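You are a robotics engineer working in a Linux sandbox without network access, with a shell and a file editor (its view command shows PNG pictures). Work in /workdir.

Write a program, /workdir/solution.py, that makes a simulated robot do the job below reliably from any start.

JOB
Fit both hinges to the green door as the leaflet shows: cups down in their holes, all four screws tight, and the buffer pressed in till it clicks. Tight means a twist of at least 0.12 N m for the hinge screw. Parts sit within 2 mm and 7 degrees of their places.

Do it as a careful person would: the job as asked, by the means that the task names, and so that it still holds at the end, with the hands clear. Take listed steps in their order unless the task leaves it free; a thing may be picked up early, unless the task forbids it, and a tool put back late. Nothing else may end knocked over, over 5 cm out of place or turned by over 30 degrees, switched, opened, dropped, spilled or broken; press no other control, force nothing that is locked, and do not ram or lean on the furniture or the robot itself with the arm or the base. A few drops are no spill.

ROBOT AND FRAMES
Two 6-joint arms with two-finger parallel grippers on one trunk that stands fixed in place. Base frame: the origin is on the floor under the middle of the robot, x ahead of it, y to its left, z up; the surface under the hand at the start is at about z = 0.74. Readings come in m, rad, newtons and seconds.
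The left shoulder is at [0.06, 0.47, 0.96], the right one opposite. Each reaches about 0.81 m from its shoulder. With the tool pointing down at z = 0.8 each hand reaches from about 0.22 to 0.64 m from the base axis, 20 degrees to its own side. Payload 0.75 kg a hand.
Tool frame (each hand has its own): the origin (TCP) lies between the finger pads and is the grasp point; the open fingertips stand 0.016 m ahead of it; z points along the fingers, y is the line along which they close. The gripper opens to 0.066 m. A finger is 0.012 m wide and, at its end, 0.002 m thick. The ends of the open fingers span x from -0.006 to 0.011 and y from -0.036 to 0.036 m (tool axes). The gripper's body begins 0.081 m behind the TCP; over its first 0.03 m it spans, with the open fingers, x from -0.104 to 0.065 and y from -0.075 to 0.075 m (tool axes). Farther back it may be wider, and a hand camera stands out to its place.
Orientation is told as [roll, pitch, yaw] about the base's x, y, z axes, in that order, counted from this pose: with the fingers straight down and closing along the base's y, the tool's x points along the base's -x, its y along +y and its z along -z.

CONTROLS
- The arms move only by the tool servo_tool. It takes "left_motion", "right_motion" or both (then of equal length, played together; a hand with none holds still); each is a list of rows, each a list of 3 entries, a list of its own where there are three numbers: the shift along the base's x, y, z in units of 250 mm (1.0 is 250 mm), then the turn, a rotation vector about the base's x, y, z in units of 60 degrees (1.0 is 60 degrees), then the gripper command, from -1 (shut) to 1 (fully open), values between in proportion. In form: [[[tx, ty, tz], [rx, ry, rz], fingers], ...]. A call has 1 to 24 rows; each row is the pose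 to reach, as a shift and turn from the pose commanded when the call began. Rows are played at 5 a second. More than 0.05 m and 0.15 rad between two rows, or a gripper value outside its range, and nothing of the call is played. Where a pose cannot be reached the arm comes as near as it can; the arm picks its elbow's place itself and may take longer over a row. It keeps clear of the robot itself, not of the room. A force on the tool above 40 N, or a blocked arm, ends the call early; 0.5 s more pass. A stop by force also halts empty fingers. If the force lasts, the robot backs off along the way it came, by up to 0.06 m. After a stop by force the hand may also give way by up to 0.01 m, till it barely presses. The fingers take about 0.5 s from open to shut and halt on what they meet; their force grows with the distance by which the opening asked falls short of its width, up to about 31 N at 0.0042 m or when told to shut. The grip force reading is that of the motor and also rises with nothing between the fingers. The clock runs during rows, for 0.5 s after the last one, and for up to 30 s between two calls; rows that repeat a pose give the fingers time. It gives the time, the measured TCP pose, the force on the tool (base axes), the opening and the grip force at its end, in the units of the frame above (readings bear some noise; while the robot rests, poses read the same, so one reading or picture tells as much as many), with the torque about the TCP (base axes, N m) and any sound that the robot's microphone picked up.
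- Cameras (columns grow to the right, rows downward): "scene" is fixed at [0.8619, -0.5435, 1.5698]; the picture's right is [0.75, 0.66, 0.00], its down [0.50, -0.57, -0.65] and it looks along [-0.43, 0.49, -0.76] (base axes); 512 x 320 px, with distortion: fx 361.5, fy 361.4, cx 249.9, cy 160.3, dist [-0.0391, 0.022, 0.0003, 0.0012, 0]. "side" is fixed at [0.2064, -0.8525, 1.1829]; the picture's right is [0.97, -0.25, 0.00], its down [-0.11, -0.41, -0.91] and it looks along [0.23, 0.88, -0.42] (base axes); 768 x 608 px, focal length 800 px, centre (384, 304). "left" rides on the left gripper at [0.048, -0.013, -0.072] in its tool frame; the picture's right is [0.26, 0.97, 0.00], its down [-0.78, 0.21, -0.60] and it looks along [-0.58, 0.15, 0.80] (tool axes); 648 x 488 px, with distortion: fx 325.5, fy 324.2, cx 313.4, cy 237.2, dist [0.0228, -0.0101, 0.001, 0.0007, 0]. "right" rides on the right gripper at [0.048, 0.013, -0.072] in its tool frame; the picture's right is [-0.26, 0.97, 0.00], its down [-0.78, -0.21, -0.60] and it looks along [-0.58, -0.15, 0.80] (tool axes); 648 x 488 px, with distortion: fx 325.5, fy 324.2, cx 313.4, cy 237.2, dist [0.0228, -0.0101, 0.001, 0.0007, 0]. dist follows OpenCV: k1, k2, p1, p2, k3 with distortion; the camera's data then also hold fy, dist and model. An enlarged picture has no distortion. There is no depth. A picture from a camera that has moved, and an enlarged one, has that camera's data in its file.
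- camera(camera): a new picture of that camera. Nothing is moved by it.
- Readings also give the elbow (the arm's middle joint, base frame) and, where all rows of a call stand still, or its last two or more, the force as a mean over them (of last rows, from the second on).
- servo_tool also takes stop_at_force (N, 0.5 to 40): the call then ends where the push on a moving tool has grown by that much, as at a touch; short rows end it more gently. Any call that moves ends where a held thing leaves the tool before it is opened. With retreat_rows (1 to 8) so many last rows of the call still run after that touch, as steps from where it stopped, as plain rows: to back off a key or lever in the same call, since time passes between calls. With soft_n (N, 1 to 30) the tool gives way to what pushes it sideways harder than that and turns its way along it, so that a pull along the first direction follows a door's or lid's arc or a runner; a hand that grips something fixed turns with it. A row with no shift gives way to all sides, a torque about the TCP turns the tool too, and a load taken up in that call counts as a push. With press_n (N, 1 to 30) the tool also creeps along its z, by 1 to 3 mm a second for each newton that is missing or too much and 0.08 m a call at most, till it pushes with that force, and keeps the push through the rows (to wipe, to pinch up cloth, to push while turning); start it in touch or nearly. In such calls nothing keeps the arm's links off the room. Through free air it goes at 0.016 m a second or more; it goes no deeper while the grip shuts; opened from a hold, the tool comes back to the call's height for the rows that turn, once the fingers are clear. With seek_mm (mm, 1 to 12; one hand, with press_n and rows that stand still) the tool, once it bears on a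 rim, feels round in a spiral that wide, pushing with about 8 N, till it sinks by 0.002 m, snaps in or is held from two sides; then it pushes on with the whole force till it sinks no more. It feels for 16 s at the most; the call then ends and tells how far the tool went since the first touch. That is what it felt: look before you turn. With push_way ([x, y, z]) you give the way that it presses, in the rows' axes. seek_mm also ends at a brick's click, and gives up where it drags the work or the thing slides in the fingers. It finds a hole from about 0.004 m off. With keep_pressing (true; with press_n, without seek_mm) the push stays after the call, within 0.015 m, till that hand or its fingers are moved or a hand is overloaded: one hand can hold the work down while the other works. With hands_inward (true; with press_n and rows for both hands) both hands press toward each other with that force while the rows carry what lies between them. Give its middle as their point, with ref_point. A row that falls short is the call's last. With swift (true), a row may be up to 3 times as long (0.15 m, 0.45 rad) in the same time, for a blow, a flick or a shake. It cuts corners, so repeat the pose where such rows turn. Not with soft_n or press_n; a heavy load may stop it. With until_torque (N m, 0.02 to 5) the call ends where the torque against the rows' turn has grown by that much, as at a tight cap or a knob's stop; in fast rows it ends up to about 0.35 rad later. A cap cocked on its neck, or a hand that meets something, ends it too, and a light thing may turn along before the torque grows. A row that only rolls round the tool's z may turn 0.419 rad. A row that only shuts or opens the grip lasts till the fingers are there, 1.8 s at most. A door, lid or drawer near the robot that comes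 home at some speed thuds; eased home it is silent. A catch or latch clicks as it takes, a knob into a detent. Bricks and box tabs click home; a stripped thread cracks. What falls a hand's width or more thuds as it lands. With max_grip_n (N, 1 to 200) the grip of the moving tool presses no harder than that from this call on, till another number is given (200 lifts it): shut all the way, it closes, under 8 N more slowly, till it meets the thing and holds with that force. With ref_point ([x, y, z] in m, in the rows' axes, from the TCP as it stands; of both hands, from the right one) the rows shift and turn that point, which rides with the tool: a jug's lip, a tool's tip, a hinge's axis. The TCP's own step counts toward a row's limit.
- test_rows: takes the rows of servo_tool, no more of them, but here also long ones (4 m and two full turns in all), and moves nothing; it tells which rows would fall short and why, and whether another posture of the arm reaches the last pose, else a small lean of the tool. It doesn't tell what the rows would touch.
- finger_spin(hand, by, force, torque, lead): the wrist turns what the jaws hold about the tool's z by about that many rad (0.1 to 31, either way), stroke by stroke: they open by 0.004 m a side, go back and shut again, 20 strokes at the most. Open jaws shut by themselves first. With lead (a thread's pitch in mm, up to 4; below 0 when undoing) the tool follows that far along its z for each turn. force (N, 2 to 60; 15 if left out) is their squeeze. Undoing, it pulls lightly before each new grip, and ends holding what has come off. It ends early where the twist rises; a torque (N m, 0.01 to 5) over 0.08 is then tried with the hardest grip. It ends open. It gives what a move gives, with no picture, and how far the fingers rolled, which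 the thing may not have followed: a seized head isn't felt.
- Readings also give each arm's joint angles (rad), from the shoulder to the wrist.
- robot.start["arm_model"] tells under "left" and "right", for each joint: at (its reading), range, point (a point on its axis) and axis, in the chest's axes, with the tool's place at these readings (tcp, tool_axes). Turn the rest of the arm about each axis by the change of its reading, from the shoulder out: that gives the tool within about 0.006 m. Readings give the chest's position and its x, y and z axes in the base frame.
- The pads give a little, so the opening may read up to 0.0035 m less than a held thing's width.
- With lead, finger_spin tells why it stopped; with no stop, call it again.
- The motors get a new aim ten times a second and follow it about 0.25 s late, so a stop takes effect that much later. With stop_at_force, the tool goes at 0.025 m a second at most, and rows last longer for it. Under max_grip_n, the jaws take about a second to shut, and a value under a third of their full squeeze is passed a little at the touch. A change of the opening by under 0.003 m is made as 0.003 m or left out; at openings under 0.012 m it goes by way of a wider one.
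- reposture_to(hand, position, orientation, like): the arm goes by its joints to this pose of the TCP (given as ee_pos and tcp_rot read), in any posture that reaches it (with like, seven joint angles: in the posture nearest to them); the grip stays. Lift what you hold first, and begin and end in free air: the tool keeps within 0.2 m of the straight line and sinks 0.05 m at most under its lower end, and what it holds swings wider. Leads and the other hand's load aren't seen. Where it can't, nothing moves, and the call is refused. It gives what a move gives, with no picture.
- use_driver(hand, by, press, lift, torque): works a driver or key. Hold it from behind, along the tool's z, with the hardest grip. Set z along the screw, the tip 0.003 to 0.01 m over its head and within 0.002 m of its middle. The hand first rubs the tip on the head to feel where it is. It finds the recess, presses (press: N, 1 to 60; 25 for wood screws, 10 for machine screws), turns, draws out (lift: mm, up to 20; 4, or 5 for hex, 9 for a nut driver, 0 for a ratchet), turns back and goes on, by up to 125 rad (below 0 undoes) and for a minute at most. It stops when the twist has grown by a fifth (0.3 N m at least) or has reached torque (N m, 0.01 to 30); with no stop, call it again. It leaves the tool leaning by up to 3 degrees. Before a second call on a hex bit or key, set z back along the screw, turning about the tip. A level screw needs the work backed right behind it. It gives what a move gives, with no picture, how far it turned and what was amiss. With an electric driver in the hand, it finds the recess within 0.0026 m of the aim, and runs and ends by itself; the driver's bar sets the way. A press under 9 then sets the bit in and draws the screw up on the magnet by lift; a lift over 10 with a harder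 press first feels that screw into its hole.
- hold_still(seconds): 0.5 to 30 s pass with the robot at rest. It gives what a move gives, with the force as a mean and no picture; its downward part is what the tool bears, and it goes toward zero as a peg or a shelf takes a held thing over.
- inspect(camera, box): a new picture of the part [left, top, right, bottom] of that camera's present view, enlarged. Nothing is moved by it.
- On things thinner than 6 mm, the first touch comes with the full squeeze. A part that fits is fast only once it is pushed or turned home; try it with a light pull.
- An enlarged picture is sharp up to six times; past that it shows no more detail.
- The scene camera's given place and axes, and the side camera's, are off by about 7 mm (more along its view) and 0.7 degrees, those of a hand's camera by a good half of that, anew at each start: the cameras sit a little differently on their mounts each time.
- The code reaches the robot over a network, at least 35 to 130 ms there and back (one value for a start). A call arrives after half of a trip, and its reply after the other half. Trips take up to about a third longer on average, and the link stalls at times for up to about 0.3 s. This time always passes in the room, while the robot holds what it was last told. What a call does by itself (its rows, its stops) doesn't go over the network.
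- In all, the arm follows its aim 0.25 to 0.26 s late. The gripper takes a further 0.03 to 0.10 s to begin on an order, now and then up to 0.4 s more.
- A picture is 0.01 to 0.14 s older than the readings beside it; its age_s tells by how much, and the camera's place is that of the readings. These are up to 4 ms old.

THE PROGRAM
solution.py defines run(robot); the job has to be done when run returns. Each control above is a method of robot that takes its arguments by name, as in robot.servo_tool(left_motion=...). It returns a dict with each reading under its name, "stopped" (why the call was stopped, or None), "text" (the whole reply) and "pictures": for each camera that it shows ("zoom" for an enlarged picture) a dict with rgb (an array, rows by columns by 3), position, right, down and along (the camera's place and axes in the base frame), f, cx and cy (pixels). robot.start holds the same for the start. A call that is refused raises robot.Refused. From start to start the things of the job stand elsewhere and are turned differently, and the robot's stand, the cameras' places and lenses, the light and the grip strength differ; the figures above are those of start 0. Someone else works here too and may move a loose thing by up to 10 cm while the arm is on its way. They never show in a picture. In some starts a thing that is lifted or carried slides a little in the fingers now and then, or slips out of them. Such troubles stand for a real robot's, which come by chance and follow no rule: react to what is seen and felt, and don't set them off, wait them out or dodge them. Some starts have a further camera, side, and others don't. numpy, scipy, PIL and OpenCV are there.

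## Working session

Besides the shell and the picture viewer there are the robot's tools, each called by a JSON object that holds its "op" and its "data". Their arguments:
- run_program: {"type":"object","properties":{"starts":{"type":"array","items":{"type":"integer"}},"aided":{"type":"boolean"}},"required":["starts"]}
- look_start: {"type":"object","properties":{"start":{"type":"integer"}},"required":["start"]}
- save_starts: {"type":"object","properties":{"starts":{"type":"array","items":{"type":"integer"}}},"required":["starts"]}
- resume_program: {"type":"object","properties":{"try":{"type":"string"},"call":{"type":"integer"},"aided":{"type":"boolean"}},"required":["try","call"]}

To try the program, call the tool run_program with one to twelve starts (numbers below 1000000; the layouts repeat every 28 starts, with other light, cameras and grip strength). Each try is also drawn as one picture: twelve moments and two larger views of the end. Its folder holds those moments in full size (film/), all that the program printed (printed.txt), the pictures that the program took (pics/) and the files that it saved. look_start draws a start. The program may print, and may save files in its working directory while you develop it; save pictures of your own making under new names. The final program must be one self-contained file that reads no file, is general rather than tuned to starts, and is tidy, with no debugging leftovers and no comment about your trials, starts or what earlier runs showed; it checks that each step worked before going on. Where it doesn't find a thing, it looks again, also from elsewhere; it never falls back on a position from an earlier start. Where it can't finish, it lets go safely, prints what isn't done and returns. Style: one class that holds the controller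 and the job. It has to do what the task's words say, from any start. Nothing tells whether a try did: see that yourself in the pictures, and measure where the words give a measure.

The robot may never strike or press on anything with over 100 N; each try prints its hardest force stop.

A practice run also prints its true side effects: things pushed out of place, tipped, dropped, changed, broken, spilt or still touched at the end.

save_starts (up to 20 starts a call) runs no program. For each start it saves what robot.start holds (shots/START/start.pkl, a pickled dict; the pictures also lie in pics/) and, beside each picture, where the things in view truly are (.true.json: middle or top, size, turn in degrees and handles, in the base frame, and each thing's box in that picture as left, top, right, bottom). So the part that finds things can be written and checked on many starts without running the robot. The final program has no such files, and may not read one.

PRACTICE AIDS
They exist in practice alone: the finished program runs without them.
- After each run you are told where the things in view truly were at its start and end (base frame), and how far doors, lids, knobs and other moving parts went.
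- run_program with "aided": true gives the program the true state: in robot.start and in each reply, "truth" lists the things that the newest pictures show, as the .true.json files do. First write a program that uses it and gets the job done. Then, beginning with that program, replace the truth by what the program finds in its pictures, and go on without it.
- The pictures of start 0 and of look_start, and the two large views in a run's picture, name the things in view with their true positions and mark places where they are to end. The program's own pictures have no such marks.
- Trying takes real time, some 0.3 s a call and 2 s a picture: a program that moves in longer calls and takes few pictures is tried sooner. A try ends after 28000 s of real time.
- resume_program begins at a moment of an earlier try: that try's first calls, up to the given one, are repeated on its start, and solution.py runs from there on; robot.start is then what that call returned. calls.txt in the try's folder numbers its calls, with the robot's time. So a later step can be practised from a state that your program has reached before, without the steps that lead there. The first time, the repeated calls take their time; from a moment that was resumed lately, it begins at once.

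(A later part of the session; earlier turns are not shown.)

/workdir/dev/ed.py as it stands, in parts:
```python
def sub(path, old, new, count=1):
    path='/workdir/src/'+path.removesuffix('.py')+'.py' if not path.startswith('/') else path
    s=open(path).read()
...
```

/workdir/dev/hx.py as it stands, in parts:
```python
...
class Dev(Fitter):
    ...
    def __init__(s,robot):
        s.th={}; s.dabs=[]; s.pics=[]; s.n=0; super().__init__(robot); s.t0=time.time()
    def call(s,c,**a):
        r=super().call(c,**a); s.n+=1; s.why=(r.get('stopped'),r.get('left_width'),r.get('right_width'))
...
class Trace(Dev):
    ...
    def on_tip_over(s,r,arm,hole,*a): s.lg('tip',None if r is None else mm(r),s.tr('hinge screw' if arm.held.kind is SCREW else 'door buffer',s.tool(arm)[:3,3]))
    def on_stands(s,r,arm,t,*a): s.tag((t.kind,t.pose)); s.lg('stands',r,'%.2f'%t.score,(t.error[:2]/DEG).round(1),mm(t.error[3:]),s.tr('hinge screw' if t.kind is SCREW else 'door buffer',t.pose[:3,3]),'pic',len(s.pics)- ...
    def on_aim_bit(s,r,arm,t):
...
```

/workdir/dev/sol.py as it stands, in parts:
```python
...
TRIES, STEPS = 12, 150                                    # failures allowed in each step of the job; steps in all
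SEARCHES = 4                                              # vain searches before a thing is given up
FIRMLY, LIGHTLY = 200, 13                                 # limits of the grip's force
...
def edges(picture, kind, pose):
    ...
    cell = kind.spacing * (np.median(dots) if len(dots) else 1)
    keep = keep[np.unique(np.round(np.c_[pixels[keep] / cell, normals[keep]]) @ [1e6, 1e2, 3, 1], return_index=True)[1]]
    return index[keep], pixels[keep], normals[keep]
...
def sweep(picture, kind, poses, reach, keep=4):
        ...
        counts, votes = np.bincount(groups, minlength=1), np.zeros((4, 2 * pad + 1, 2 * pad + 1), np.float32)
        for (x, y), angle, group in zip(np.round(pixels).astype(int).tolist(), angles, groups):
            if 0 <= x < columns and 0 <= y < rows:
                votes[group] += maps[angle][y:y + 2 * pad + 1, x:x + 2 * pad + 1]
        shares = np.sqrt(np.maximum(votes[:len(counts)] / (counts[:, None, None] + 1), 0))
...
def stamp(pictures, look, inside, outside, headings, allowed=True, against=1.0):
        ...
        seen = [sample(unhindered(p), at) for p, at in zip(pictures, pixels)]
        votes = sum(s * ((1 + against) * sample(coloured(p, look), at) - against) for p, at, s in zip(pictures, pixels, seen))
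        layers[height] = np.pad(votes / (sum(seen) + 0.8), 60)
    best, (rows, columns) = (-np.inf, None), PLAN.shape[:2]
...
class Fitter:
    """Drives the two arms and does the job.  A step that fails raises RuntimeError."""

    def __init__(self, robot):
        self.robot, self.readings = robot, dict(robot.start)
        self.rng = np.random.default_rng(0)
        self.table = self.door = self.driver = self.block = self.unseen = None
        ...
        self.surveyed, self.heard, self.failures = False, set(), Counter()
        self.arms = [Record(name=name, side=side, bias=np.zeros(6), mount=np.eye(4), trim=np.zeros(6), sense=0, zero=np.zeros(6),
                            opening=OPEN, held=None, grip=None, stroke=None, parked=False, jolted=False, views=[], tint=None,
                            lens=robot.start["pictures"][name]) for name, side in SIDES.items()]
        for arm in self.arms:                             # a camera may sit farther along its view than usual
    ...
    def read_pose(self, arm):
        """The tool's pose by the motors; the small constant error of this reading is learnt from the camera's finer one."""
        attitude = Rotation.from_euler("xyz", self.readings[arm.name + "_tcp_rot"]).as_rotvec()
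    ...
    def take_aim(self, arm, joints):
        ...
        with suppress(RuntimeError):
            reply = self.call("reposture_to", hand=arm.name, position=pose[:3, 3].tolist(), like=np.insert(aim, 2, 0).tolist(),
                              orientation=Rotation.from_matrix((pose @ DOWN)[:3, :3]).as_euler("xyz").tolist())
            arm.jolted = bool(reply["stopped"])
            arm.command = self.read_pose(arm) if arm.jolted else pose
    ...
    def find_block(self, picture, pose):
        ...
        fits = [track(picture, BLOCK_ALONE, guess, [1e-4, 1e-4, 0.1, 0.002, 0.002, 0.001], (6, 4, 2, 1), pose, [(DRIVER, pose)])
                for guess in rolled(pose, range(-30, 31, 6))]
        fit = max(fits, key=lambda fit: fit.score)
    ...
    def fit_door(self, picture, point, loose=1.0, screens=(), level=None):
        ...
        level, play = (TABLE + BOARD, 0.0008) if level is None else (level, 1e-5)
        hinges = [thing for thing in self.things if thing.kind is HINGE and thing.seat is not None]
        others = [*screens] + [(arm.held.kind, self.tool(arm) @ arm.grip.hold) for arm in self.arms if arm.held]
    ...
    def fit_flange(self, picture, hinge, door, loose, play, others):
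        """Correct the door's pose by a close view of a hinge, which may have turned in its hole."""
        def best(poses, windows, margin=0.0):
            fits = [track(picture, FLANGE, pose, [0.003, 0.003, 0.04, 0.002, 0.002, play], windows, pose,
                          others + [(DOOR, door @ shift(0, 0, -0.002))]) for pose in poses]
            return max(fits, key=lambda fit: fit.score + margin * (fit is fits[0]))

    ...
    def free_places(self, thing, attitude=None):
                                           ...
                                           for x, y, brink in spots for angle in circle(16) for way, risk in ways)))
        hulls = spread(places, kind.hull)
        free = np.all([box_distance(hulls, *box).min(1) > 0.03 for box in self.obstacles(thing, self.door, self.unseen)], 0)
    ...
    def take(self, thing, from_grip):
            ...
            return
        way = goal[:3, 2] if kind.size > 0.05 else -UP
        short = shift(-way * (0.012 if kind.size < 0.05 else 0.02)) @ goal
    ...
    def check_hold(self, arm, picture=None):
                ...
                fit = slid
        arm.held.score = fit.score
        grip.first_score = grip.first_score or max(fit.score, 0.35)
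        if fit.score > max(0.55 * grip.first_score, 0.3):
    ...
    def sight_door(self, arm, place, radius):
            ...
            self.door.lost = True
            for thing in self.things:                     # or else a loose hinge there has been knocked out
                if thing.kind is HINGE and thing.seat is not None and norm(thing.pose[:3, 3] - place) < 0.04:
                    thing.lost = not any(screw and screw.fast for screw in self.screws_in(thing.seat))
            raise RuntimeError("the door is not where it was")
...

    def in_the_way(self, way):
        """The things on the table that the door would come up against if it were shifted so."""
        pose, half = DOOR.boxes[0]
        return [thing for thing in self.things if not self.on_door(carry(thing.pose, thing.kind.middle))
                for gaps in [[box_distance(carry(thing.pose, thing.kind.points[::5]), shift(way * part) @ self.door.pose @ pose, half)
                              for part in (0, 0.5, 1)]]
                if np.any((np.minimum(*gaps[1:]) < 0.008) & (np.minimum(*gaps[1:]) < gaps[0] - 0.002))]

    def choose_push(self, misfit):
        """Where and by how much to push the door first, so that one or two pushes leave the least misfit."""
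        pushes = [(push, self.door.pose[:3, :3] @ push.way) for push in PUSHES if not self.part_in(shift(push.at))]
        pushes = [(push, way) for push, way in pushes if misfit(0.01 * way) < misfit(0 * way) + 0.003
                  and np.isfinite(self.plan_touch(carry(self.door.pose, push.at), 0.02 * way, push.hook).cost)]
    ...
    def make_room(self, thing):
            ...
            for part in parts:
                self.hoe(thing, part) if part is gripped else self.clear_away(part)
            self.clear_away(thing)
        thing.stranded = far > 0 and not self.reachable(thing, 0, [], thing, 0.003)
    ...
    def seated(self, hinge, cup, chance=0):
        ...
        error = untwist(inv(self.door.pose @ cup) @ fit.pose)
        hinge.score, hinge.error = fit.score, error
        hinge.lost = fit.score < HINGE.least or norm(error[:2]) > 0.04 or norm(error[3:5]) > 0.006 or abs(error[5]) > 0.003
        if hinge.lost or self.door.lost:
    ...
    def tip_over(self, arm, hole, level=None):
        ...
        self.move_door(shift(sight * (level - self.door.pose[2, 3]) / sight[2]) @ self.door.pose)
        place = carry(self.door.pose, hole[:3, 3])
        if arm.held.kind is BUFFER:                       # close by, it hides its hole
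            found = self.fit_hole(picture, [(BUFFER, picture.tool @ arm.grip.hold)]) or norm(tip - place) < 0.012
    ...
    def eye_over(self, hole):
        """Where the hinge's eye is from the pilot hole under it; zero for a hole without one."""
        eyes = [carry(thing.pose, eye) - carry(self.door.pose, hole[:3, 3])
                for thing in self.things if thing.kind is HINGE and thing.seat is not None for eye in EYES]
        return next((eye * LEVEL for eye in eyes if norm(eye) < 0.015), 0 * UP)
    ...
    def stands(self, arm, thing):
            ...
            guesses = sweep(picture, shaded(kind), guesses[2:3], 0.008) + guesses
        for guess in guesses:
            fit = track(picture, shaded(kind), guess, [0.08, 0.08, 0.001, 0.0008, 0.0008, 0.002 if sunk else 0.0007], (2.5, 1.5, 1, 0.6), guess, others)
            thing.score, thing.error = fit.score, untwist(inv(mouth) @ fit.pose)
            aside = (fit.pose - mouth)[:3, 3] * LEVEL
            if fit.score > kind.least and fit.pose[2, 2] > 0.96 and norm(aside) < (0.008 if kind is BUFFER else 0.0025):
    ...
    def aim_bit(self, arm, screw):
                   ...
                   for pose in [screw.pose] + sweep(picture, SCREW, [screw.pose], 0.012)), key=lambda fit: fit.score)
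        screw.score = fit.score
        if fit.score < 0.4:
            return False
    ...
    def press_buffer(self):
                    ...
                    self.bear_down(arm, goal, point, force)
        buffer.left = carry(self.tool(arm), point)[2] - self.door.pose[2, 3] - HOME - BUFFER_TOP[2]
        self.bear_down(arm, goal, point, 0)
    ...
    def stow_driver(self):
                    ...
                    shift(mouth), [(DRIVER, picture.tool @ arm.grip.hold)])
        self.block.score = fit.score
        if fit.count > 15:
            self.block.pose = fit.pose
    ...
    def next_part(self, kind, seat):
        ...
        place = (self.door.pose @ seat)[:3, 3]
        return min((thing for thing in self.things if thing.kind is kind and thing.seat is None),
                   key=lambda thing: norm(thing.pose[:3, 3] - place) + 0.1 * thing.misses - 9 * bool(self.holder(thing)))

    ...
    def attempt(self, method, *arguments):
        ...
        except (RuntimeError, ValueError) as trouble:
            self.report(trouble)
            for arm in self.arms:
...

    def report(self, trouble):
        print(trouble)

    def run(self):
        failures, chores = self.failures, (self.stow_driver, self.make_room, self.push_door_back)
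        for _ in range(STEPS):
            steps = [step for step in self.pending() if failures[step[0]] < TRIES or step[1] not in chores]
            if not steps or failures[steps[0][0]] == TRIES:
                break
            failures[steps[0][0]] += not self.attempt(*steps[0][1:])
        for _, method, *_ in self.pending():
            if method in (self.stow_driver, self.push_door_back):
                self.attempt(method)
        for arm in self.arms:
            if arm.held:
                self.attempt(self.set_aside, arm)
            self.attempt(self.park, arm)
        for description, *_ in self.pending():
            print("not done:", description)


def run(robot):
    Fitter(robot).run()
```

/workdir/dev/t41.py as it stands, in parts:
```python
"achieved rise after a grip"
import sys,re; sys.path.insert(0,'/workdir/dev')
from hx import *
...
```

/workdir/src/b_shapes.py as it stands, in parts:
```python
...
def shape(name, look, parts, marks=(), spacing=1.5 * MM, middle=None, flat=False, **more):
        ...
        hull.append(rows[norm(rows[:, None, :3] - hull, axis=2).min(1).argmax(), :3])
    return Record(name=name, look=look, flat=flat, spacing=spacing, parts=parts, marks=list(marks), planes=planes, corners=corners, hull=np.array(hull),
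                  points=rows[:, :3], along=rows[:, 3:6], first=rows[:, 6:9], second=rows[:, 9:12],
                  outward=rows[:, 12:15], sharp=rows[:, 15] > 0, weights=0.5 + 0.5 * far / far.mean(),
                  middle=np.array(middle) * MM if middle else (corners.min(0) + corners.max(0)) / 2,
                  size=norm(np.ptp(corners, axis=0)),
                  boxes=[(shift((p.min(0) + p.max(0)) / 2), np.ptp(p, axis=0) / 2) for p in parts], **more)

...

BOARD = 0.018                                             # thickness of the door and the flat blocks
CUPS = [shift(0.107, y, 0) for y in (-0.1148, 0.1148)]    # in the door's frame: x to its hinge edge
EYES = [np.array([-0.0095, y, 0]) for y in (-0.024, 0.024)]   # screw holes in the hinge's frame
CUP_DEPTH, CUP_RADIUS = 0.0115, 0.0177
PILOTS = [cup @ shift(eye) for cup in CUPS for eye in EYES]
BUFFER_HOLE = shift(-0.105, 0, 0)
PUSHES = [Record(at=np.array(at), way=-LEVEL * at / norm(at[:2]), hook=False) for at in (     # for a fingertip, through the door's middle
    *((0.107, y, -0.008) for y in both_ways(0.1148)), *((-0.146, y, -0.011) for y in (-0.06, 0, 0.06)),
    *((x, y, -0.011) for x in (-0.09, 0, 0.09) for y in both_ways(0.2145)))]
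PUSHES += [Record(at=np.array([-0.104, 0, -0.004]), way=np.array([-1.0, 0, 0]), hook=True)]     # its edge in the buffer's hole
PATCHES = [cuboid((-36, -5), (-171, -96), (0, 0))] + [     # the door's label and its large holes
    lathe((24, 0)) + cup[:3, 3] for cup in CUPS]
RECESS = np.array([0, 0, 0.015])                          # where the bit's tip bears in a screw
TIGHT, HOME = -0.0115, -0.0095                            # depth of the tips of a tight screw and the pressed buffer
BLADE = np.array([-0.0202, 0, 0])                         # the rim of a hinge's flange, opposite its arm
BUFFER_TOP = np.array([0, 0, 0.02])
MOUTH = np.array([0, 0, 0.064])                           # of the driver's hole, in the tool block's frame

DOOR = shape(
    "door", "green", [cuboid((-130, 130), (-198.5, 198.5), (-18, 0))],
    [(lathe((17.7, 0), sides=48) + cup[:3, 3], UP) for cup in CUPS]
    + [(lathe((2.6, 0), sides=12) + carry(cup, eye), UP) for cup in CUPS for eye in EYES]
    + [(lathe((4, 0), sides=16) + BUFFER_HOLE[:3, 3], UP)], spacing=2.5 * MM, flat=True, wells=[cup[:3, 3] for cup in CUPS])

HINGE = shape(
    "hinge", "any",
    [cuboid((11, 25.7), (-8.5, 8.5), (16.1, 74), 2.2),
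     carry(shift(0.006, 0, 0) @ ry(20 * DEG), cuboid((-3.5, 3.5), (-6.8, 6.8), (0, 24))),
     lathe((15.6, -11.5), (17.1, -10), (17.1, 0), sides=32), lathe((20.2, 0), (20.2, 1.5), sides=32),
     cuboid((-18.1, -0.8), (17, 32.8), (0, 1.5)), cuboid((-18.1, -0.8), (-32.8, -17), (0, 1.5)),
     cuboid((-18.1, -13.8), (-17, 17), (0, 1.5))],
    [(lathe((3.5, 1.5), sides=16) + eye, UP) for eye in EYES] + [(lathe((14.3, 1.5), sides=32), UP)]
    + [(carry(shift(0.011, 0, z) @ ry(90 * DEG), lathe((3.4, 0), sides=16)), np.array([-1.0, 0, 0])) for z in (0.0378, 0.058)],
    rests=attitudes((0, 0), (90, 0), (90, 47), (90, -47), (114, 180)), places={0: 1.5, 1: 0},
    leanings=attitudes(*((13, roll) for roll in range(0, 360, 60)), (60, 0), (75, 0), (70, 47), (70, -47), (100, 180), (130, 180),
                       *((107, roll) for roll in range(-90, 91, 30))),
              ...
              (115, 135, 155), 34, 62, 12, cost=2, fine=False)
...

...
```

```bash
cd /workdir && cat > /tmp/e.py <<'EOF'
import sys,re; sys.path.insert(0,'/workdir/dev')
from ed import *
def line(f, start, new):
    "replace the one line that begins (after its indent) with start"
    p='/workdir/src/'+f+'.py'; L=open(p).read().split('\n'); k=[i for i,l in enumerate(L) if l.strip().startswith(start)]
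    assert len(k)==1,(f,start,k); L[k[0]:k[0]+1]=new.split('\n') if new else []; open(p,'w').write('\n'.join(L))
def block(f, first, last, new):
    p='/workdir/src/'+f+'.py'; s=open(p).read(); assert s.count(first)==1,(f,first,s.count(first)); i=s.index(first); j=s.index(last,i)+len(last)
    open(p,'w').write(s[:i]+new+s[j:])
b='b_shapes'
block(b,'    return Record(name=name, look=look','**more)','''    return Record(name=name, look=look, flat=flat, spacing=spacing, parts=parts, marks=list(marks), planes=planes,
                  corners=corners, hull=np.array(hull), size=norm(np.ptp(corners, axis=0)),
                  points=rows[:, :3], along=rows[:, 3:6], first=rows[:, 6:9], second=rows[:, 9:12],
                  outward=rows[:, 12:15], sharp=rows[:, 15] > 0, weights=0.5 + 0.5 * far / far.mean(),
                  middle=np.array(middle) * MM if middle else (corners.min(0) + corners.max(0)) / 2,
                  boxes=[(shift((p.min(0) + p.max(0)) / 2), np.ptp(p, axis=0) / 2) for p in parts], **more)''')
block(b,'BOARD = 0.018 ',"in the tool block's frame",'''BOARD = 0.018                                             # thickness of the door and the flat blocks
CUPS = [shift(0.107, y, 0) for y in (-0.1148, 0.1148)]    # in the door's frame: x to its hinge edge, z from its top
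CUP_DEPTH, CUP_RADIUS = 0.0115, 0.0177
EYES = [np.array([-0.0095, y, 0]) for y in (-0.024, 0.024)]   # screw holes in the hinge's frame
PILOTS = [cup @ shift(eye) for cup in CUPS for eye in EYES]
BUFFER_HOLE = shift(-0.105, 0, 0)
PATCHES = [cuboid((-36, -5), (-171, -96), (0, 0))] + [    # the door's label and its large holes
    lathe((24, 0)) + cup[:3, 3] for cup in CUPS]
RECESS = np.array([0, 0, 0.015])                          # where the bit's tip bears in a screw
TIGHT = -0.0115                                           # depth of a tight screw's tip
BLADE = np.array([-0.0202, 0, 0])                         # the rim of a hinge's flange, opposite its arm
BUFFER_TOP = np.array([0, 0, 0.02])
MOUTH = np.array([0, 0, 0.064])                           # of the driver's hole, in the tool block's frame

# Where a fingertip can move the door along a line through its middle: in a cup's hole, at an edge,
# or hooked into the buffer's hole.
PUSHES = [Record(at=np.array(at), way=-LEVEL * at / norm(at[:2]), hook=False) for at in (
    *((0.107, y, -0.008) for y in both_ways(0.1148)), *((-0.146, y, -0.011) for y in (-0.06, 0, 0.06)),
    *((x, y, -0.011) for x in (-0.09, 0, 0.09) for y in both_ways(0.2145)))]
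PUSHES += [Record(at=np.array([-0.104, 0, -0.004]), way=np.array([-1.0, 0, 0]), hook=True)]''')
sub(b,'''BUFFER_HOLE[:3, 3], UP)], spacing=2.5 * MM, flat=True, wells=[cup[:3, 3] for cup in CUPS])
''','''BUFFER_HOLE[:3, 3], UP)],
    spacing=2.5 * MM, flat=True, wells=[cup[:3, 3] for cup in CUPS])

# Each thing that is handled also has:
#   rests, leanings   attitudes in which it lies by itself, or against something
#   wobble            the tilt up to which it is taken to be in one of its rests
#   places            the rests in which it may be laid down, with the risk of each
#   spins             turns about its axis that closing fingers give it while it stands
#   lift, back        how far it is lifted, and how far the hand draws back from it
#   reach, least      scale of the search for its edges, and the share of them that has to fit
#   mouth, sink       heights between which its tip is in its hole's mouth, and how deep it is aimed there
''')
line(b,'+ [(carry(shift(0.011, 0, z)','''    + [(carry(shift(0.011, 0, z) @ ry(90 * DEG), lathe((3.4, 0), sides=16)), np.array([-1.0, 0, 0]))
       for z in (0.0378, 0.058)],''')
block(b,'    leanings=attitudes(*((13, roll)','range(-90, 91, 30))),','''    leanings=attitudes(*((13, roll) for roll in range(0, 360, 60)), (60, 0), (75, 0), (70, 47), (70, -47),
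                       (100, 180), (130, 180), *((107, roll) for roll in range(-90, 91, 30))),''')
block(b,'    + pinches([shift(0.0184, 0, 0.058) @ rz(roll','cost=1.5, fine=False)','''    + pinches([shift(0.0184, 0, 0.058) @ rz(roll * DEG) for roll in (43, -43)],
              range(35, 116, 10), 19, 44, 11, fine=False)
    + pinches([shift(0, 0, -0.005) @ rx(90 * DEG) @ ry(90 * DEG)],
              range(80, 281, 20), 13, 32, 23, cost=1.2, fine=False)
    + pinches([shift(0, 0, -0.007) @ rz(roll * DEG) for roll in (0, 43, -43)],
              both_ways(115, 135, 155), 34, 52, 10, cost=1.5, fine=False)''')
line(b,'+ pinches([shift(0.0184, 0, 0.036)','''    + pinches([shift(0.0184, 0, 0.036) @ rz(roll * DEG) for roll in (0, 43, -43)],
              (55, 75, 90), 19, 36, 11, cost=0.7, fine=False))''')
block(b,'    spacing=0.7 * MM, rests','lift=0.025, back=0.035,','''    spacing=0.7 * MM, rests=[ry(76.7 * DEG), ry(np.pi)], leanings=[np.eye(4)], places={0: 0}, spins=range(0, 360, 15),
    round=True, mass=0, lift=0.025, back=0.035, wobble=0.2, reach=0.6, least=0.45,
    mouth=(-0.0028, 0.0007), sink=0.0013,''')
block(b,'    spacing=0.9 * MM, rests','lift=0.025, back=0.035,','''    spacing=0.9 * MM, rests=[ry(90 * DEG), ry(np.pi)], leanings=[np.eye(4)], places={0: 0}, spins=range(0, 360, 15),
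    round=True, mass=0, lift=0.025, back=0.035, wobble=0.2, reach=0.6, least=0.45,
    mouth=(-0.012, -0.0018), sink=0.004,''')
line(b,'+ pinches([shift(0, 0, 0.0145) @ rx(skew','''    + pinches([shift(0, 0, 0.0145) @ rx(skew * DEG) for skew in both_ways(14)],
              range(32, 53, 5), 10, 24, 13, (-1,), 0.8, slant=0.011)''')
block(b,'    spacing=2 * MM, middle=(0, 0, 150)','lift=0.03, back=0.05,','''    spacing=2 * MM, middle=(0, 0, 150), rests=[ry(90 * DEG), rx(90 * DEG), rx(-90 * DEG)], leanings=[], places={0: 0},
    spins=both_ways(0, 5, 12, 24), round=False, mass=0.37, lift=0.03, back=0.05, wobble=0.09, reach=2, least=0.42,''')
line(b,'for grip in pinches([shift(0, 0, 0.15)','''           for grip in pinches([shift(0, 0, 0.15) @ rz(spin * DEG)],
                               both_ways(lean), 42, 66, 6, (flip,), cost + more)])''')
block(b,'BLOCK_ALONE = shape(','flat=True, wells=[])','''BLOCK_ALONE = shape("block", "any", [cuboid((-35, 35), (-137, 53), (-6, 64))], [(lathe((5, 64)), UP)], spacing=2 * MM)
TOOL_BLOCK = shape("tool block", "tan", BLOCK_ALONE.parts + [lathe((16, 64), (16, 190), at=(0, -84), sides=8)],
                   spacing=1)                             # with the hand driver that stands in it
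HINGE_BLOCK = shape("hinge block", "tan", [cuboid((-100, 100), (-55, 55), (0, 18))],
                    spacing=4 * MM, flat=True, wells=[(-0.05, 0, 0), (0.05, 0, 0)])
SCREW_BLOCK = shape("screw block", "tan", [cuboid((-70, 70), (-45, 45), (0, 18))],
                    spacing=4 * MM, flat=True, wells=[])''')
sub(b,'0.032])\nTRIES','0.032])\n\n\n# ---------------------------------------------------------------------------------- planning\n\nTRIES')
sub(b,"# the farthest that the door is drawn toward the table's edge","# how far the door may be drawn toward the table's edge")
line(b,'CLOSER = ','''CLOSER = ((0.08, 0.1, 50, 0), (0.05, 0, 45, 2.4),
          (-0.06, 0.08, 30, -2.4))                        # views of the door: x, y, tilt, wrist roll''')
sub(b,"# for the left arm: x, y, azimuth","# the left arm's views: x, y, azimuth")
sub(b,'''"""By how much a cup, or the wrist of a hand that puts a hinge into it, lies beyond the nearer arm's easy reach."""''','''"""By how much a cup, or the wrist of a hand that puts a hinge into it, lies beyond an arm's easy reach."""''')
line(b,'return new(shape("unseen"','''    slab = shape("unseen", "any", [cuboid((350, 1300), (-900, 900), (0, height / MM))], spacing=1)
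    return new(slab, shift(0, 0, TABLE))''')
block(b,'''    """A thing; seat is''','score=0)','''    """A thing on the table.

    seat: its hole in the door's frame, once it is in one; pushed: the driver has borne on it; fast: it is home;
    lost: it has to be looked for; stranded: no grip gets at it; tried: the tool's poses in earlier grips.
    """
    return Record(kind=kind, pose=pose, seat=None, pushed=False, fast=False, lost=False, stranded=False,
                  misses=0, searches=0, tried=[], score=0)''')
c='c_vision'
line(c,'keep = keep[np.unique(','''    cells = np.round(np.c_[pixels[keep] / cell, normals[keep]]) @ [1e6, 1e2, 3, 1]
    keep = keep[np.unique(cells, return_index=True)[1]]''')
line(c,'votes = sum(s * ((1 + against)','''        votes = sum(s * ((1 + against) * sample(coloured(p, look), at) - against)
                    for p, at, s in zip(pictures, pixels, seen))''')
d='d_motion'
block(d,'        self.arms = [Record(name=name','SIDES.items()]','''        self.arms = [Record(name=name, side=side, lens=robot.start["pictures"][name], views=[], tint=None,
                            bias=np.zeros(6), mount=np.eye(4), zero=np.zeros(6), trim=np.zeros(6), sense=0,
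                            opening=OPEN, held=None, grip=None, stroke=None, parked=False, jolted=False)
                     for name, side in SIDES.items()]''')
block(d,'''    """Drives the two arms''','RuntimeError."""','''    """Drives the two arms and does the job.  A step that fails raises RuntimeError.

    Of each arm it learns: bias, the error of the joints' readings; mount, that of the camera's place; zero, that
    of the pose reading; and trim, what has to be added to the motors' aim near the present pose.
    """''')
line(d,'''"""The tool's pose by the motors''','''        """The tool's pose by the motors, less the small constant error of that reading."""''')
block(d,'            reply = self.call("reposture_to"','.tolist())','''            reply = self.call("reposture_to", hand=arm.name, position=pose[:3, 3].tolist(),
                              orientation=Rotation.from_matrix((pose @ DOWN)[:3, :3]).as_euler("xyz").tolist(),
                              like=np.insert(aim, 2, 0).tolist())''') if False else None
sub(d,'''tolist(), like=np.insert(aim, 2, 0).tolist(),
                              orientation=Rotation.from_matrix((pose @ DOWN)[:3, :3]).as_euler("xyz").tolist())''','''tolist(),
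                              orientation=Rotation.from_matrix((pose @ DOWN)[:3, :3]).as_euler("xyz").tolist(),
                              like=np.insert(aim, 2, 0).tolist())''')
e='e_look'
sub(e,'''        self.driver.score = fit.score
''' .replace('        self','            self'),'')
sub(e,'self.block.pose, self.block.score = fit.pose if fit.score > 0.3 else pose, fit.score','self.block.pose = fit.pose if fit.score > 0.3 else pose')
sub(e,'''        self.door.score = fit.score if fit.count > 50 else 0
        if self.door.score > 0.4:
            self.move_door(shift(fit.pose[:3, 3]) @ rz(heading(fit.pose)))
        return self.door.score > 0.4''','''        found = fit.count > 50 and fit.score > 0.4
        if found:
            self.move_door(shift(fit.pose[:3, 3]) @ rz(heading(fit.pose)))
        return found''')
sub(e,'''        self.door.score = fit.score if fit.count > 50 else 0
        if self.door.score < 0.45:''','''        if fit.count <= 50 or fit.score < 0.45:''')
block(e,'        fit = max((track(picture, HOLE','return self.door.score > 0.8','''        fits = [track(picture, HOLE, shift(aside) @ hole, [1e-4, 1e-4, 1e-4, 0.003, 0.003, 1e-5], (2.5, 1.5, 1, 0.6),
                      others=others) for aside in search(0.003, 0.006)]
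        fit = max(fits, key=lambda fit: fit.count)
        found = fit.count >= 30 and fit.score > 0.8
        if found:
            self.move_door(shift((fit.pose - hole)[:3, 3]) @ self.door.pose)
        return found''')
block(e,'        thing.score, pose = self.best_fit(picture, thing, [thing.pose])','return thing.score > kind.least','''        score, pose = self.best_fit(picture, thing, [thing.pose])
        if score < kind.least + 0.15:
            poses = [pivot @ rz(angle * DEG) @ inv(pivot) @ thing.pose for angle in both_ways(0, 8, 16)[1:]]
            score, pose = max((score, pose), self.best_fit(picture, thing, sweep(picture, kind, poses, 0.01, 3)),
                              key=lambda fit: fit[0])
        if score > kind.least:
            thing.pose = pose
        return score > kind.least''')
sub('f_handle','        arm.held.score = fit.score\n','')
g='g_job'
for t in ('        hinge.score, hinge.error = fit.score, error\n','            thing.score, thing.error = fit.score, untwist(inv(mouth) @ fit.pose)\n','        self.driver.score = fit.score\n','        screw.score = fit.score\n','        self.block.score = fit.score\n'): sub(g,t,'')
line(g,'buffer.left =','')
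block(g,'            self.report(trouble)','self.report(trouble)','            print("  trouble:", trouble)')
sub(g,'''    def report(self, trouble):
        print(trouble)

''','')
EOF
python /tmp/e.py && awk 'length>120{print FILENAME":"FNR":"$0}' src/*.py | sed 's/^src\///; s/\.py//; s/:  */: /'
```

```text
c_vision:223: / np.linalg.det(normals[part].T @ normals[part] + 2 * np.eye(2)) for part in (upper, ~upper)]) ** 0.25
e_look:56: for arm in self.arms if not arm.held for distance, extra in ((closest, 0), (closest + 0.08, 0.4), (0.42, 1))]
e_look:148: seen = [sample(unhindered(picture), at) * ~hidden(points.reshape(-1, 3), picture.pose[:3, 3], tall).reshape(at.shape[:2])
e_look:190: return [self.follow_edges(picture, thing, kind if loose > 1 else shaded(kind), pose, doubt, windows) for pose in poses]
e_look:199: return [self.ground(picture, kind, pose) for pose in (at_rest(kind, pose) for pose in poses) if pose is not None]
e_look:305: dx, dy = (at - stamp(views, "yellow", HANDLE * [0.5, 0.5, 0.8] + 0.015 * UP, HANDLE[:0], [0], near, 0.3)[1])[:2, 3]
e_look:316: fit = track(view, thing.kind, thing.pose, [1e-5, 1e-5, 4 * doubt, doubt, doubt, 1e-5], [window, window / 2])
e_look:340: fits = [track(picture, BLOCK_ALONE, guess, [1e-4, 1e-4, 0.1, 0.002, 0.002, 0.001], (6, 4, 2, 1), pose, [(DRIVER, pose)])
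e_look:360: self.add_view(arm, carry(self.door.pose, [x, y * arm.side, 0]), 0.3, [tilt, tilt - 10, tilt + 10], range(-90, 1, 15), roll)
e_look:404: riding = [thing for thing in self.things if not thing.kind.flat and self.on_door(carry(thing.pose, thing.kind.middle))]
e_look:417: others += [(thing.kind, thing.pose) for thing in self.things if thing.kind in (SCREW, BUFFER) and thing.seat is not None]
e_look:440: fit = best([guess] + [guess @ shift(carry(rz(angle), [far, 0, 0])) for far in np.arange(0.003, 0.0031 + 0.004 * loose, 0.004)
e_look:443: fit = best(rolled(fit.pose, np.multiply(step, both_ways(0, 1, 2, 3, 4)[1:3 + 3 * int(step)])), (1.5, 1, 0.7), 0.04)
f_handle:19: if kind.round and attitude is None and thing.pose[2, 2] < -0.9:      # held by the stem, it cannot be laid quite flat
f_handle:25: free = np.all([box_distance(hulls, *box).min(1) > 0.03 for box in self.obstacles(thing, self.door, self.unseen)], 0)
f_handle:54: extra = extra[:, None] + sum(1.5 * np.exp(-((tools - tool)[..., :3, :] ** 2 @ [2.5, 2.5, 2.5, 400]).sum(2)) for tool in thing.tried)
f_handle:98: if self.settle(arm, short, grip.point, way, 2) and self.arrive(arm, goal, grip.point, way, 0.002 * (kind.size < 0.05)):
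f_handle:162: guesses = [about @ shift(carry(ry(angle), [0.003 * kind.reach, 0, 0])) @ inv(about) @ pose for angle in circle(6)]
f_handle:164: fit = max([fit] + [track(picture, kind, guess, doubt, windows, about) for guess in guesses], key=lambda fit: fit.score)
f_handle:292: cost[i] += 10 * norm(steps[i]) + 4 * np.mean(hidden(points, camera[:3, 3], screens) | (abs(x) > 0.85 * z) | (abs(y) > 0.65 * z))
g_job:6: tools = np.array([[shift(place + step) @ option.tool for step in (0 * UP, 0.035 * UP, way)] for option in options])
g_job:7: boxes = self.obstacles(self.door, *(thing for thing in self.things if thing.kind is BUFFER and thing.seat is not None))
g_job:11: return Record(cost=cost[a, k], arm=self.arms[a], goal=tools[k, 0], point=options[k].point, above=joints[a, k, 1])
g_job:25: for gaps in [[box_distance(carry(thing.pose, thing.kind.points[::5]), shift(way * part) @ self.door.pose @ pose, half)
g_job:35: firsts = [(push, a * way) for push, way in pushes for a in lengths[2:] if misfit(a * way) < misfit(0 * way) - 0.003]
g_job:36: plans = [(8 * misfit(first + b * way) + norm(first) + b + 0.01 * (b > 0) + 0.04 * (push.hook or other.hook), push, first)
g_job:81: """Whether a grip, or a gripped hinge, gets at a thing with the door drawn so much nearer and some parts gone."""
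g_job:150: hinge.lost = fit.score < HINGE.least or norm(error[:2]) > 0.04 or norm(error[3:5]) > 0.006 or abs(error[5]) > 0.003
g_job:301: caught = tip if inside else UP            # a tip that the next dab leaves in the same place is held there
g_job:319: fit = track(picture, shaded(kind), guess, [0.08, 0.08, 0.001, 0.0008, 0.0008, 0.002 if sunk else 0.0007], (2.5, 1.5, 1, 0.6), guess, others)
g_job:366: return shift(carry(screw.pose, RECESS) + height * UP) @ rz(heading(pose)) @ inv(arm.grip.hold), arm.grip.hold[:3, 3]
g_job:442: fit = track(picture, BLOCK_ALONE, self.block.pose, [1e-4, 1e-4, 0.03, 0.004, 0.004, 0.0006], (8, 5, 3, 1.5, 0.8),
g_job:474: key=lambda thing: norm(thing.pose[:3, 3] - place) + 0.1 * thing.misses - 9 * bool(self.holder(thing)))
g_job:477: return next((thing for thing in self.things if thing.seat is not None and norm((thing.seat - seat)[:2, 3]) < 0.005), None)
g_job:489: steps += [(f"tighten screw {i + 1}", self.drive, PILOTS[i]) for i in range(4) if screws[i] and not screws[i].fast]
```

```bash
cd /workdir && cat > /tmp/e.py <<'EOF'
import sys,re; sys.path.insert(0,'/workdir/dev')
from ed import *
def line(f, start, new):
    p='/workdir/src/'+f+'.py'; L=open(p).read().split('\n'); k=[i for i,l in enumerate(L) if l.strip().startswith(start)]
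    assert len(k)==1,(f,start,k); L[k[0]:k[0]+1]=new.split('\n') if new else []; open(p,'w').write('\n'.join(L))
def block(f, first, last, new):
    p='/workdir/src/'+f+'.py'; s=open(p).read(); assert s.count(first)==1,(f,first,s.count(first)); i=s.index(first); j=s.index(last,i)+len(last)
    open(p,'w').write(s[:i]+new+s[j:])
c,e,f,g='c_vision','e_look','f_handle','g_job'
sub(c,'2 * np.eye(2)) for part in (upper, ~upper)])','2 * np.eye(2))\n                    for part in (upper, ~upper)])')
sub(e,'if not arm.held for distance, extra','if not arm.held\n                 for distance, extra')
sub(e,'seen = [sample(unhindered(picture), at) * ~hidden','seen = [sample(unhindered(picture), at)\n                * ~hidden')
sub(e,'pose, doubt, windows) for pose in poses]','pose, doubt, windows)\n                    for pose in poses]')
line(e,'return [self.ground(picture, kind, pose) for pose in (at_rest','''            poses = [at_rest(kind, pose) for pose in poses]
            return [self.ground(picture, kind, pose) for pose in poses if pose is not None]''')
line(e,'dx, dy = (at - stamp','''        _, other = stamp(views, "yellow", HANDLE * [0.5, 0.5, 0.8] + 0.015 * UP, HANDLE[:0], [0], near, 0.3)
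        dx, dy = (at - other)[:2, 3]''')
sub(e,'doubt, doubt, 1e-5], [window, window / 2])','doubt, doubt, 1e-5],\n                                    [window, window / 2])')
block(e,'        fits = [track(picture, BLOCK_ALONE, guess','range(-30, 31, 6))]','''        fits = [track(picture, BLOCK_ALONE, guess, [1e-4, 1e-4, 0.1, 0.002, 0.002, 0.001], (6, 4, 2, 1), pose,
                      [(DRIVER, pose)]) for guess in rolled(pose, range(-30, 31, 6))]''')
sub(e,'[tilt, tilt - 10, tilt + 10], range','[tilt, tilt - 10, tilt + 10],\n                              range')
sub(e,'riding = [thing for thing in self.things if not','riding = [thing for thing in self.things\n                  if not')
sub(e,'others += [(thing.kind, thing.pose) for thing in self.things if thing.kind in (SCREW, BUFFER) and thing.seat is not None]','others += [(thing.kind, thing.pose) for thing in self.fitted(SCREW, BUFFER)]')
sub(e,'hinges = [thing for thing in self.things if thing.kind is HINGE and thing.seat is not None]','hinges = self.fitted(HINGE)')
block(e,'        fit = best([guess] + [guess @ shift','(1.5, 1, 0.7), 0.04)','''        nearby = [guess @ shift(carry(rz(angle), [far, 0, 0]))
                  for far in np.arange(0.003, 0.0031 + 0.004 * loose, 0.004) for angle in circle(round(2000 * far))]
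        fit = best([guess] + nearby, (2.5, 1.5, 1, 0.7))
        for turns in ((3, 6, 9, 12), (1.5, 3)):
            fit = best(rolled(fit.pose, [0] + both_ways(*turns)), (1.5, 1, 0.7))''')
sub(e,'def best(poses, windows, margin=0.0):','def best(poses, windows):')
sub(e,'fit.score + margin * (fit is fits[0])','fit.score + 0.04 * (fit is fits[0])')
sub(f,'< -0.9:      # held by the stem, it cannot be laid quite flat','< -0.9:      # held by the stem, it cannot lie flat')
block(f,'        hulls = spread(places, kind.hull)','self.unseen)], 0)','''        hulls, boxes = spread(places, kind.hull), self.obstacles(thing, self.door, self.unseen)
        free = np.all([box_distance(hulls, *box).min(1) > 0.03 for box in boxes], 0)''')
sub(f,'[2.5, 2.5, 2.5, 400]).sum(2)) for tool','[2.5, 2.5, 2.5, 400]).sum(2))\n                                     for tool')
block(f,'        way = goal[:3, 2] if kind.size > 0.05','(kind.size < 0.05)):','''        way, far, deep = (-UP, 0.012, 0.002) if kind.round else (goal[:3, 2], 0.02, 0)
        short = shift(-way * far) @ goal
        self.line(arm, short)
        thing.tried.append(goal)
        if self.settle(arm, short, grip.point, way, 2) and self.arrive(arm, goal, grip.point, way, deep):''')
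sub(f,'@ inv(about) @ pose for angle in circle(6)]','@ inv(about) @ pose\n                       for angle in circle(6)]')
sub(f,'about) for guess in guesses], key=','about) for guess in guesses],\n                      key=')
line(f,'cost[i] += 10 * norm','''            out_of_sight = hidden(points, camera[:3, 3], screens) | (abs(x) > 0.85 * z) | (abs(y) > 0.65 * z)
            cost[i] += 10 * norm(steps[i]) + 4 * out_of_sight.mean()''')
sub(g,'0.035 * UP, way)] for option in options])','0.035 * UP, way)]\n                          for option in options])')
line(g,'boxes = self.obstacles(self.door, *(thing','        boxes = self.obstacles(self.door, *self.fitted(BUFFER))')
sub(g,'point=options[k].point, above=','point=options[k].point,\n                      above=')
redef(g,'in_the_way','''
    def in_the_way(self, way):
        """The things on the table that the door would come up against if it were shifted so."""
        pose, half = DOOR.boxes[0]

        def struck(points):
            now, *later = (box_distance(points, shift(way * part) @ self.door.pose @ pose, half) for part in (0, 0.5, 1))
            return np.any(np.minimum(*later) < np.minimum(0.008, now - 0.002))

        return [thing for thing in self.things if not self.on_door(carry(thing.pose, thing.kind.middle))
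                and struck(carry(thing.pose, thing.kind.points[::5]))]
'''.replace('now, *later = (box_distance(points, shift(way * part) @ self.door.pose @ pose, half) for part in (0, 0.5, 1))','now, *later = (box_distance(points, shift(way * part) @ self.door.pose @ pose, half)\n                           for part in (0, 0.5, 1))'))
sub(g,'for a in lengths[2:] if misfit','for a in lengths[2:]\n                  if misfit')
sub(g,'(push.hook or other.hook), push, first)\n                 for','(push.hook or other.hook),\n                  push, first) for')
line(g,'"""Whether a grip, or a gripped','        """Whether a grip, or a gripped hinge, gets at a thing once the door is drawn so far and some parts are gone."""')
line(g,'hinge.lost = fit.score <','''        hinge.lost = (fit.score < HINGE.least or norm(error[:2]) > 0.04
                      or norm(error[3:5]) > 0.006 or abs(error[5]) > 0.003)''')
sub(g,'# a tip that the next dab leaves in the same place is held there','# if the next dab leaves it there, the hole holds it')
block(g,'        for guess in guesses:\n            fit = track(picture, shaded(kind)','guess, others)','''        doubt = [0.08, 0.08, 0.001, 0.0008, 0.0008, 0.002 if sunk else 0.0007]
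        for guess in guesses:
            fit = track(picture, shaded(kind), guess, doubt, (2.5, 1.5, 1, 0.6), guess, others)''')
line(g,'return shift(carry(screw.pose, RECESS) + height','''            driver = shift(carry(screw.pose, RECESS) + height * UP) @ rz(heading(pose))
            return driver @ inv(arm.grip.hold), arm.grip.hold[:3, 3]''')
sub(g,'''0.004, 0.004, 0.0006], (8, 5, 3, 1.5, 0.8),
                    shift(mouth)''','''0.004, 0.004, 0.0006],
                    (8, 5, 3, 1.5, 0.8), shift(mouth)''')
block(g,'        return min((thing for thing in self.things if thing.kind is kind and thing.seat is None)','bool(self.holder(thing)))','''        return min((thing for thing in self.things if thing.kind is kind and thing.seat is None),
                   key=lambda thing: (not self.holder(thing), norm(thing.pose[:3, 3] - place) + 0.1 * thing.misses))''')
redef(g,'part_in','''
    def fitted(self, *kinds):
        """The things of some kinds that are in a hole."""
        return [thing for thing in self.things if thing.seat is not None and any(thing.kind is kind for kind in kinds)]

    def part_in(self, seat):
        parts = self.fitted(HINGE, SCREW, BUFFER)
        return next((thing for thing in parts if norm((thing.seat - seat)[:2, 3]) < 0.005), None)
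''')
sub(g,'self.drive, PILOTS[i]) for i in range(4) if screws','self.drive, PILOTS[i])\n                  for i in range(4) if screws')
sub(g,'''        eyes = [carry(thing.pose, eye) - carry(self.door.pose, hole[:3, 3])
                for thing in self.things if thing.kind is HINGE and thing.seat is not None for eye in EYES]''','''        place = carry(self.door.pose, hole[:3, 3])
        eyes = [carry(hinge.pose, eye) - place for hinge in self.fitted(HINGE) for eye in EYES]''')
sub(g,'''            for thing in self.things:                     # or else a loose hinge there has been knocked out
                if thing.kind is HINGE and thing.seat is not None and norm''','x') if False else None
sub(f,'''            for thing in self.things:                     # or else a loose hinge there has been knocked out
                if thing.kind is HINGE and thing.seat is not None and norm(thing.pose[:3, 3] - place) < 0.04:
                    thing.lost = not any(screw and screw.fast for screw in self.screws_in(thing.seat))''','''            for hinge in self.fitted(HINGE):              # or else a loose hinge there has been knocked out
                if norm(hinge.pose[:3, 3] - place) < 0.04:
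                    hinge.lost = not any(screw and screw.fast for screw in self.screws_in(hinge.seat))''')
sub(g,'''                self.hoe(thing, part) if part is gripped else self.clear_away(part)
''','''                if part is gripped:
                    self.hoe(thing, part)
                else:
                    self.clear_away(part)
''')
redef(g,'run','''
    def run(self):
        """Do the first pending step again and again; a chore that keeps failing does not hold up the job."""
        chores = (self.stow_driver, self.make_room, self.push_door_back)
        for _ in range(STEPS):
            steps = [step for step in self.pending() if self.failures[step[0]] < TRIES or step[1] not in chores]
            if not steps or self.failures[steps[0][0]] == TRIES:
                break
            description, *step = steps[0]
            print(f"{self.readings['t']:.0f} s: {description}")
            self.failures[description] += not self.attempt(*step)
        self.finish()

    def finish(self):
        """Leave the table in order and the hands clear, and tell what is not done."""
        for _, method, *_ in self.pending():
            if method in (self.stow_driver, self.push_door_back):
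                self.attempt(method)
        for arm in self.arms:
            if arm.held:
                self.attempt(self.set_aside, arm)
            self.attempt(self.park, arm)
        undone = [description for description, *_ in self.pending()]
        print("Not done: " + ", ".join(undone) if undone else "The hinges, their screws and the buffer are fitted.")
''')
EOF
python /tmp/e.py && ./build.sh && awk 'length>120{print FILENAME":"FNR":"$0}' src/*.py; cat src_pre_tidy/[a-z]_*.py > /tmp/old.py; cat > dev/astdiff.py <<'EOF'
import ast,sys,difflib,re
def defs(p):
    t=ast.parse(open(p).read()); D={}
    for n in ast.walk(t):
        if isinstance(n,(ast.FunctionDef,ast.ClassDef,ast.Module)) and ast.get_docstring(n): n.body=n.body[1:]
    for n in t.body:
        for m in (n.body if isinstance(n,ast.ClassDef) else [n]):
            for k in ast.walk(m):
                if isinstance(k,ast.Call): k.keywords.sort(key=lambda k:k.arg or '~')
            s=ast.unparse(m); D[('C.' if m is not n else '')+(getattr(m,'name',None) or s[:18])]=s
    return D
A,B=defs(sys.argv[1]),defs(sys.argv[2])
print([k for k in {**A,**B} if A.get(k)!=B.get(k)])
src=open(sys.argv[2]).read(); t=ast.parse(src)
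names=[n.name for n in ast.walk(t) if isinstance(n,ast.FunctionDef)]+[n.id for s in t.body if isinstance(s,ast.Assign) for n in ast.walk(s.targets[0]) if isinstance(n,ast.Name)]+[a.asname or a.name for s in t.body if isinstance(s,(ast.Import,ast.ImportFrom)) for a in s.names]
print('unused',[n for n in names if len(re.findall(r'\b'+n+r'\b',src))<2])
for f in ast.walk(t):
    if isinstance(f,ast.FunctionDef):
        st={n.id for n in ast.walk(f) if isinstance(n,ast.Name) and isinstance(n.ctx,ast.Store)}|{a.arg for a in f.args.args}; ld={n.id for n in ast.walk(f) if isinstance(n,ast.Name) and isinstance(n.ctx,ast.Load)}
        if st-ld-{'_','self'}: print(f.name,st-ld-{'_','self'})
EOF
python dev/astdiff.py /tmp/old.py dev/sol.py; python -c "
for s in (3,1.5):
    print([s*x for x in [0,0,1,-1,2,-2,3,-3,4,-4][1:3+3*int(s)]])"; grep -n -i "start\b\|trial\|earlier run\|debug" dev/sol.py | grep "#\|\"\"\"" | head
```

```text
['TIGHT, HOME = (-0.', 'unseen', 'edges', 'C.best_fit', 'C.refine', 'C.spot_driver', 'C.find_driver', 'C.find_block', 'C.fit_door', 'C.fit_flange', 'C.fit_hole', 'C.free_places', 'C.take', 'C.check_hold', 'C.sight_door', 'C.plan_touch', 'C.in_the_way', 'C.make_room', 'C.seated', 'C.eye_over', 'C.stands', 'C.aim_bit', 'C.drive', 'C.press_buffer', 'C.stow_driver', 'C.next_part', 'C.part_in', 'C.attempt', 'C.report', 'C.run', 'TIGHT = -0.0115', 'C.fitted', 'C.finish']
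unused ['__init__']
[0, 3, -3, 6, -6, 9, -9, 12, -12]
[0.0, 1.5, -1.5, 3.0, -3.0]
```

```bash
cd /workdir && cat > /tmp/e.py <<'EOF'
import sys,re; sys.path.insert(0,'/workdir/dev')
from ed import *
sub('b_shapes','SEARCHES = 4 ','PATIENCE = 5400                                           # seconds after which no further step is begun\nSEARCHES = 4 ')
sub('g_job','if not steps or self.failures[steps[0][0]] == TRIES:','if not steps or self.failures[steps[0][0]] == TRIES or self.readings["t"] > PATIENCE:')
h='/workdir/dev/hx.py'
sub(h,"(t.error[:2]/DEG).round(1),mm(t.error[3:]),","")
sub(h,"        super().__init__(robot)\n    def check","        super().__init__(robot); sol.print=lambda *a: s.report(a[1]) if len(a)>1 else None\n    def check")
EOF
python /tmp/e.py && ./build.sh && cp solution.py dev/stub.py && cp dev/sol.py solution.py && mkdir -p versions && cp solution.py versions/v1.py && python -c "
import solution" && wc solution.py && awk 'length>120' solution.py | wc -l
rm -rf __pycache__
```

```text
  2530  17126 137894 solution.py
0
```

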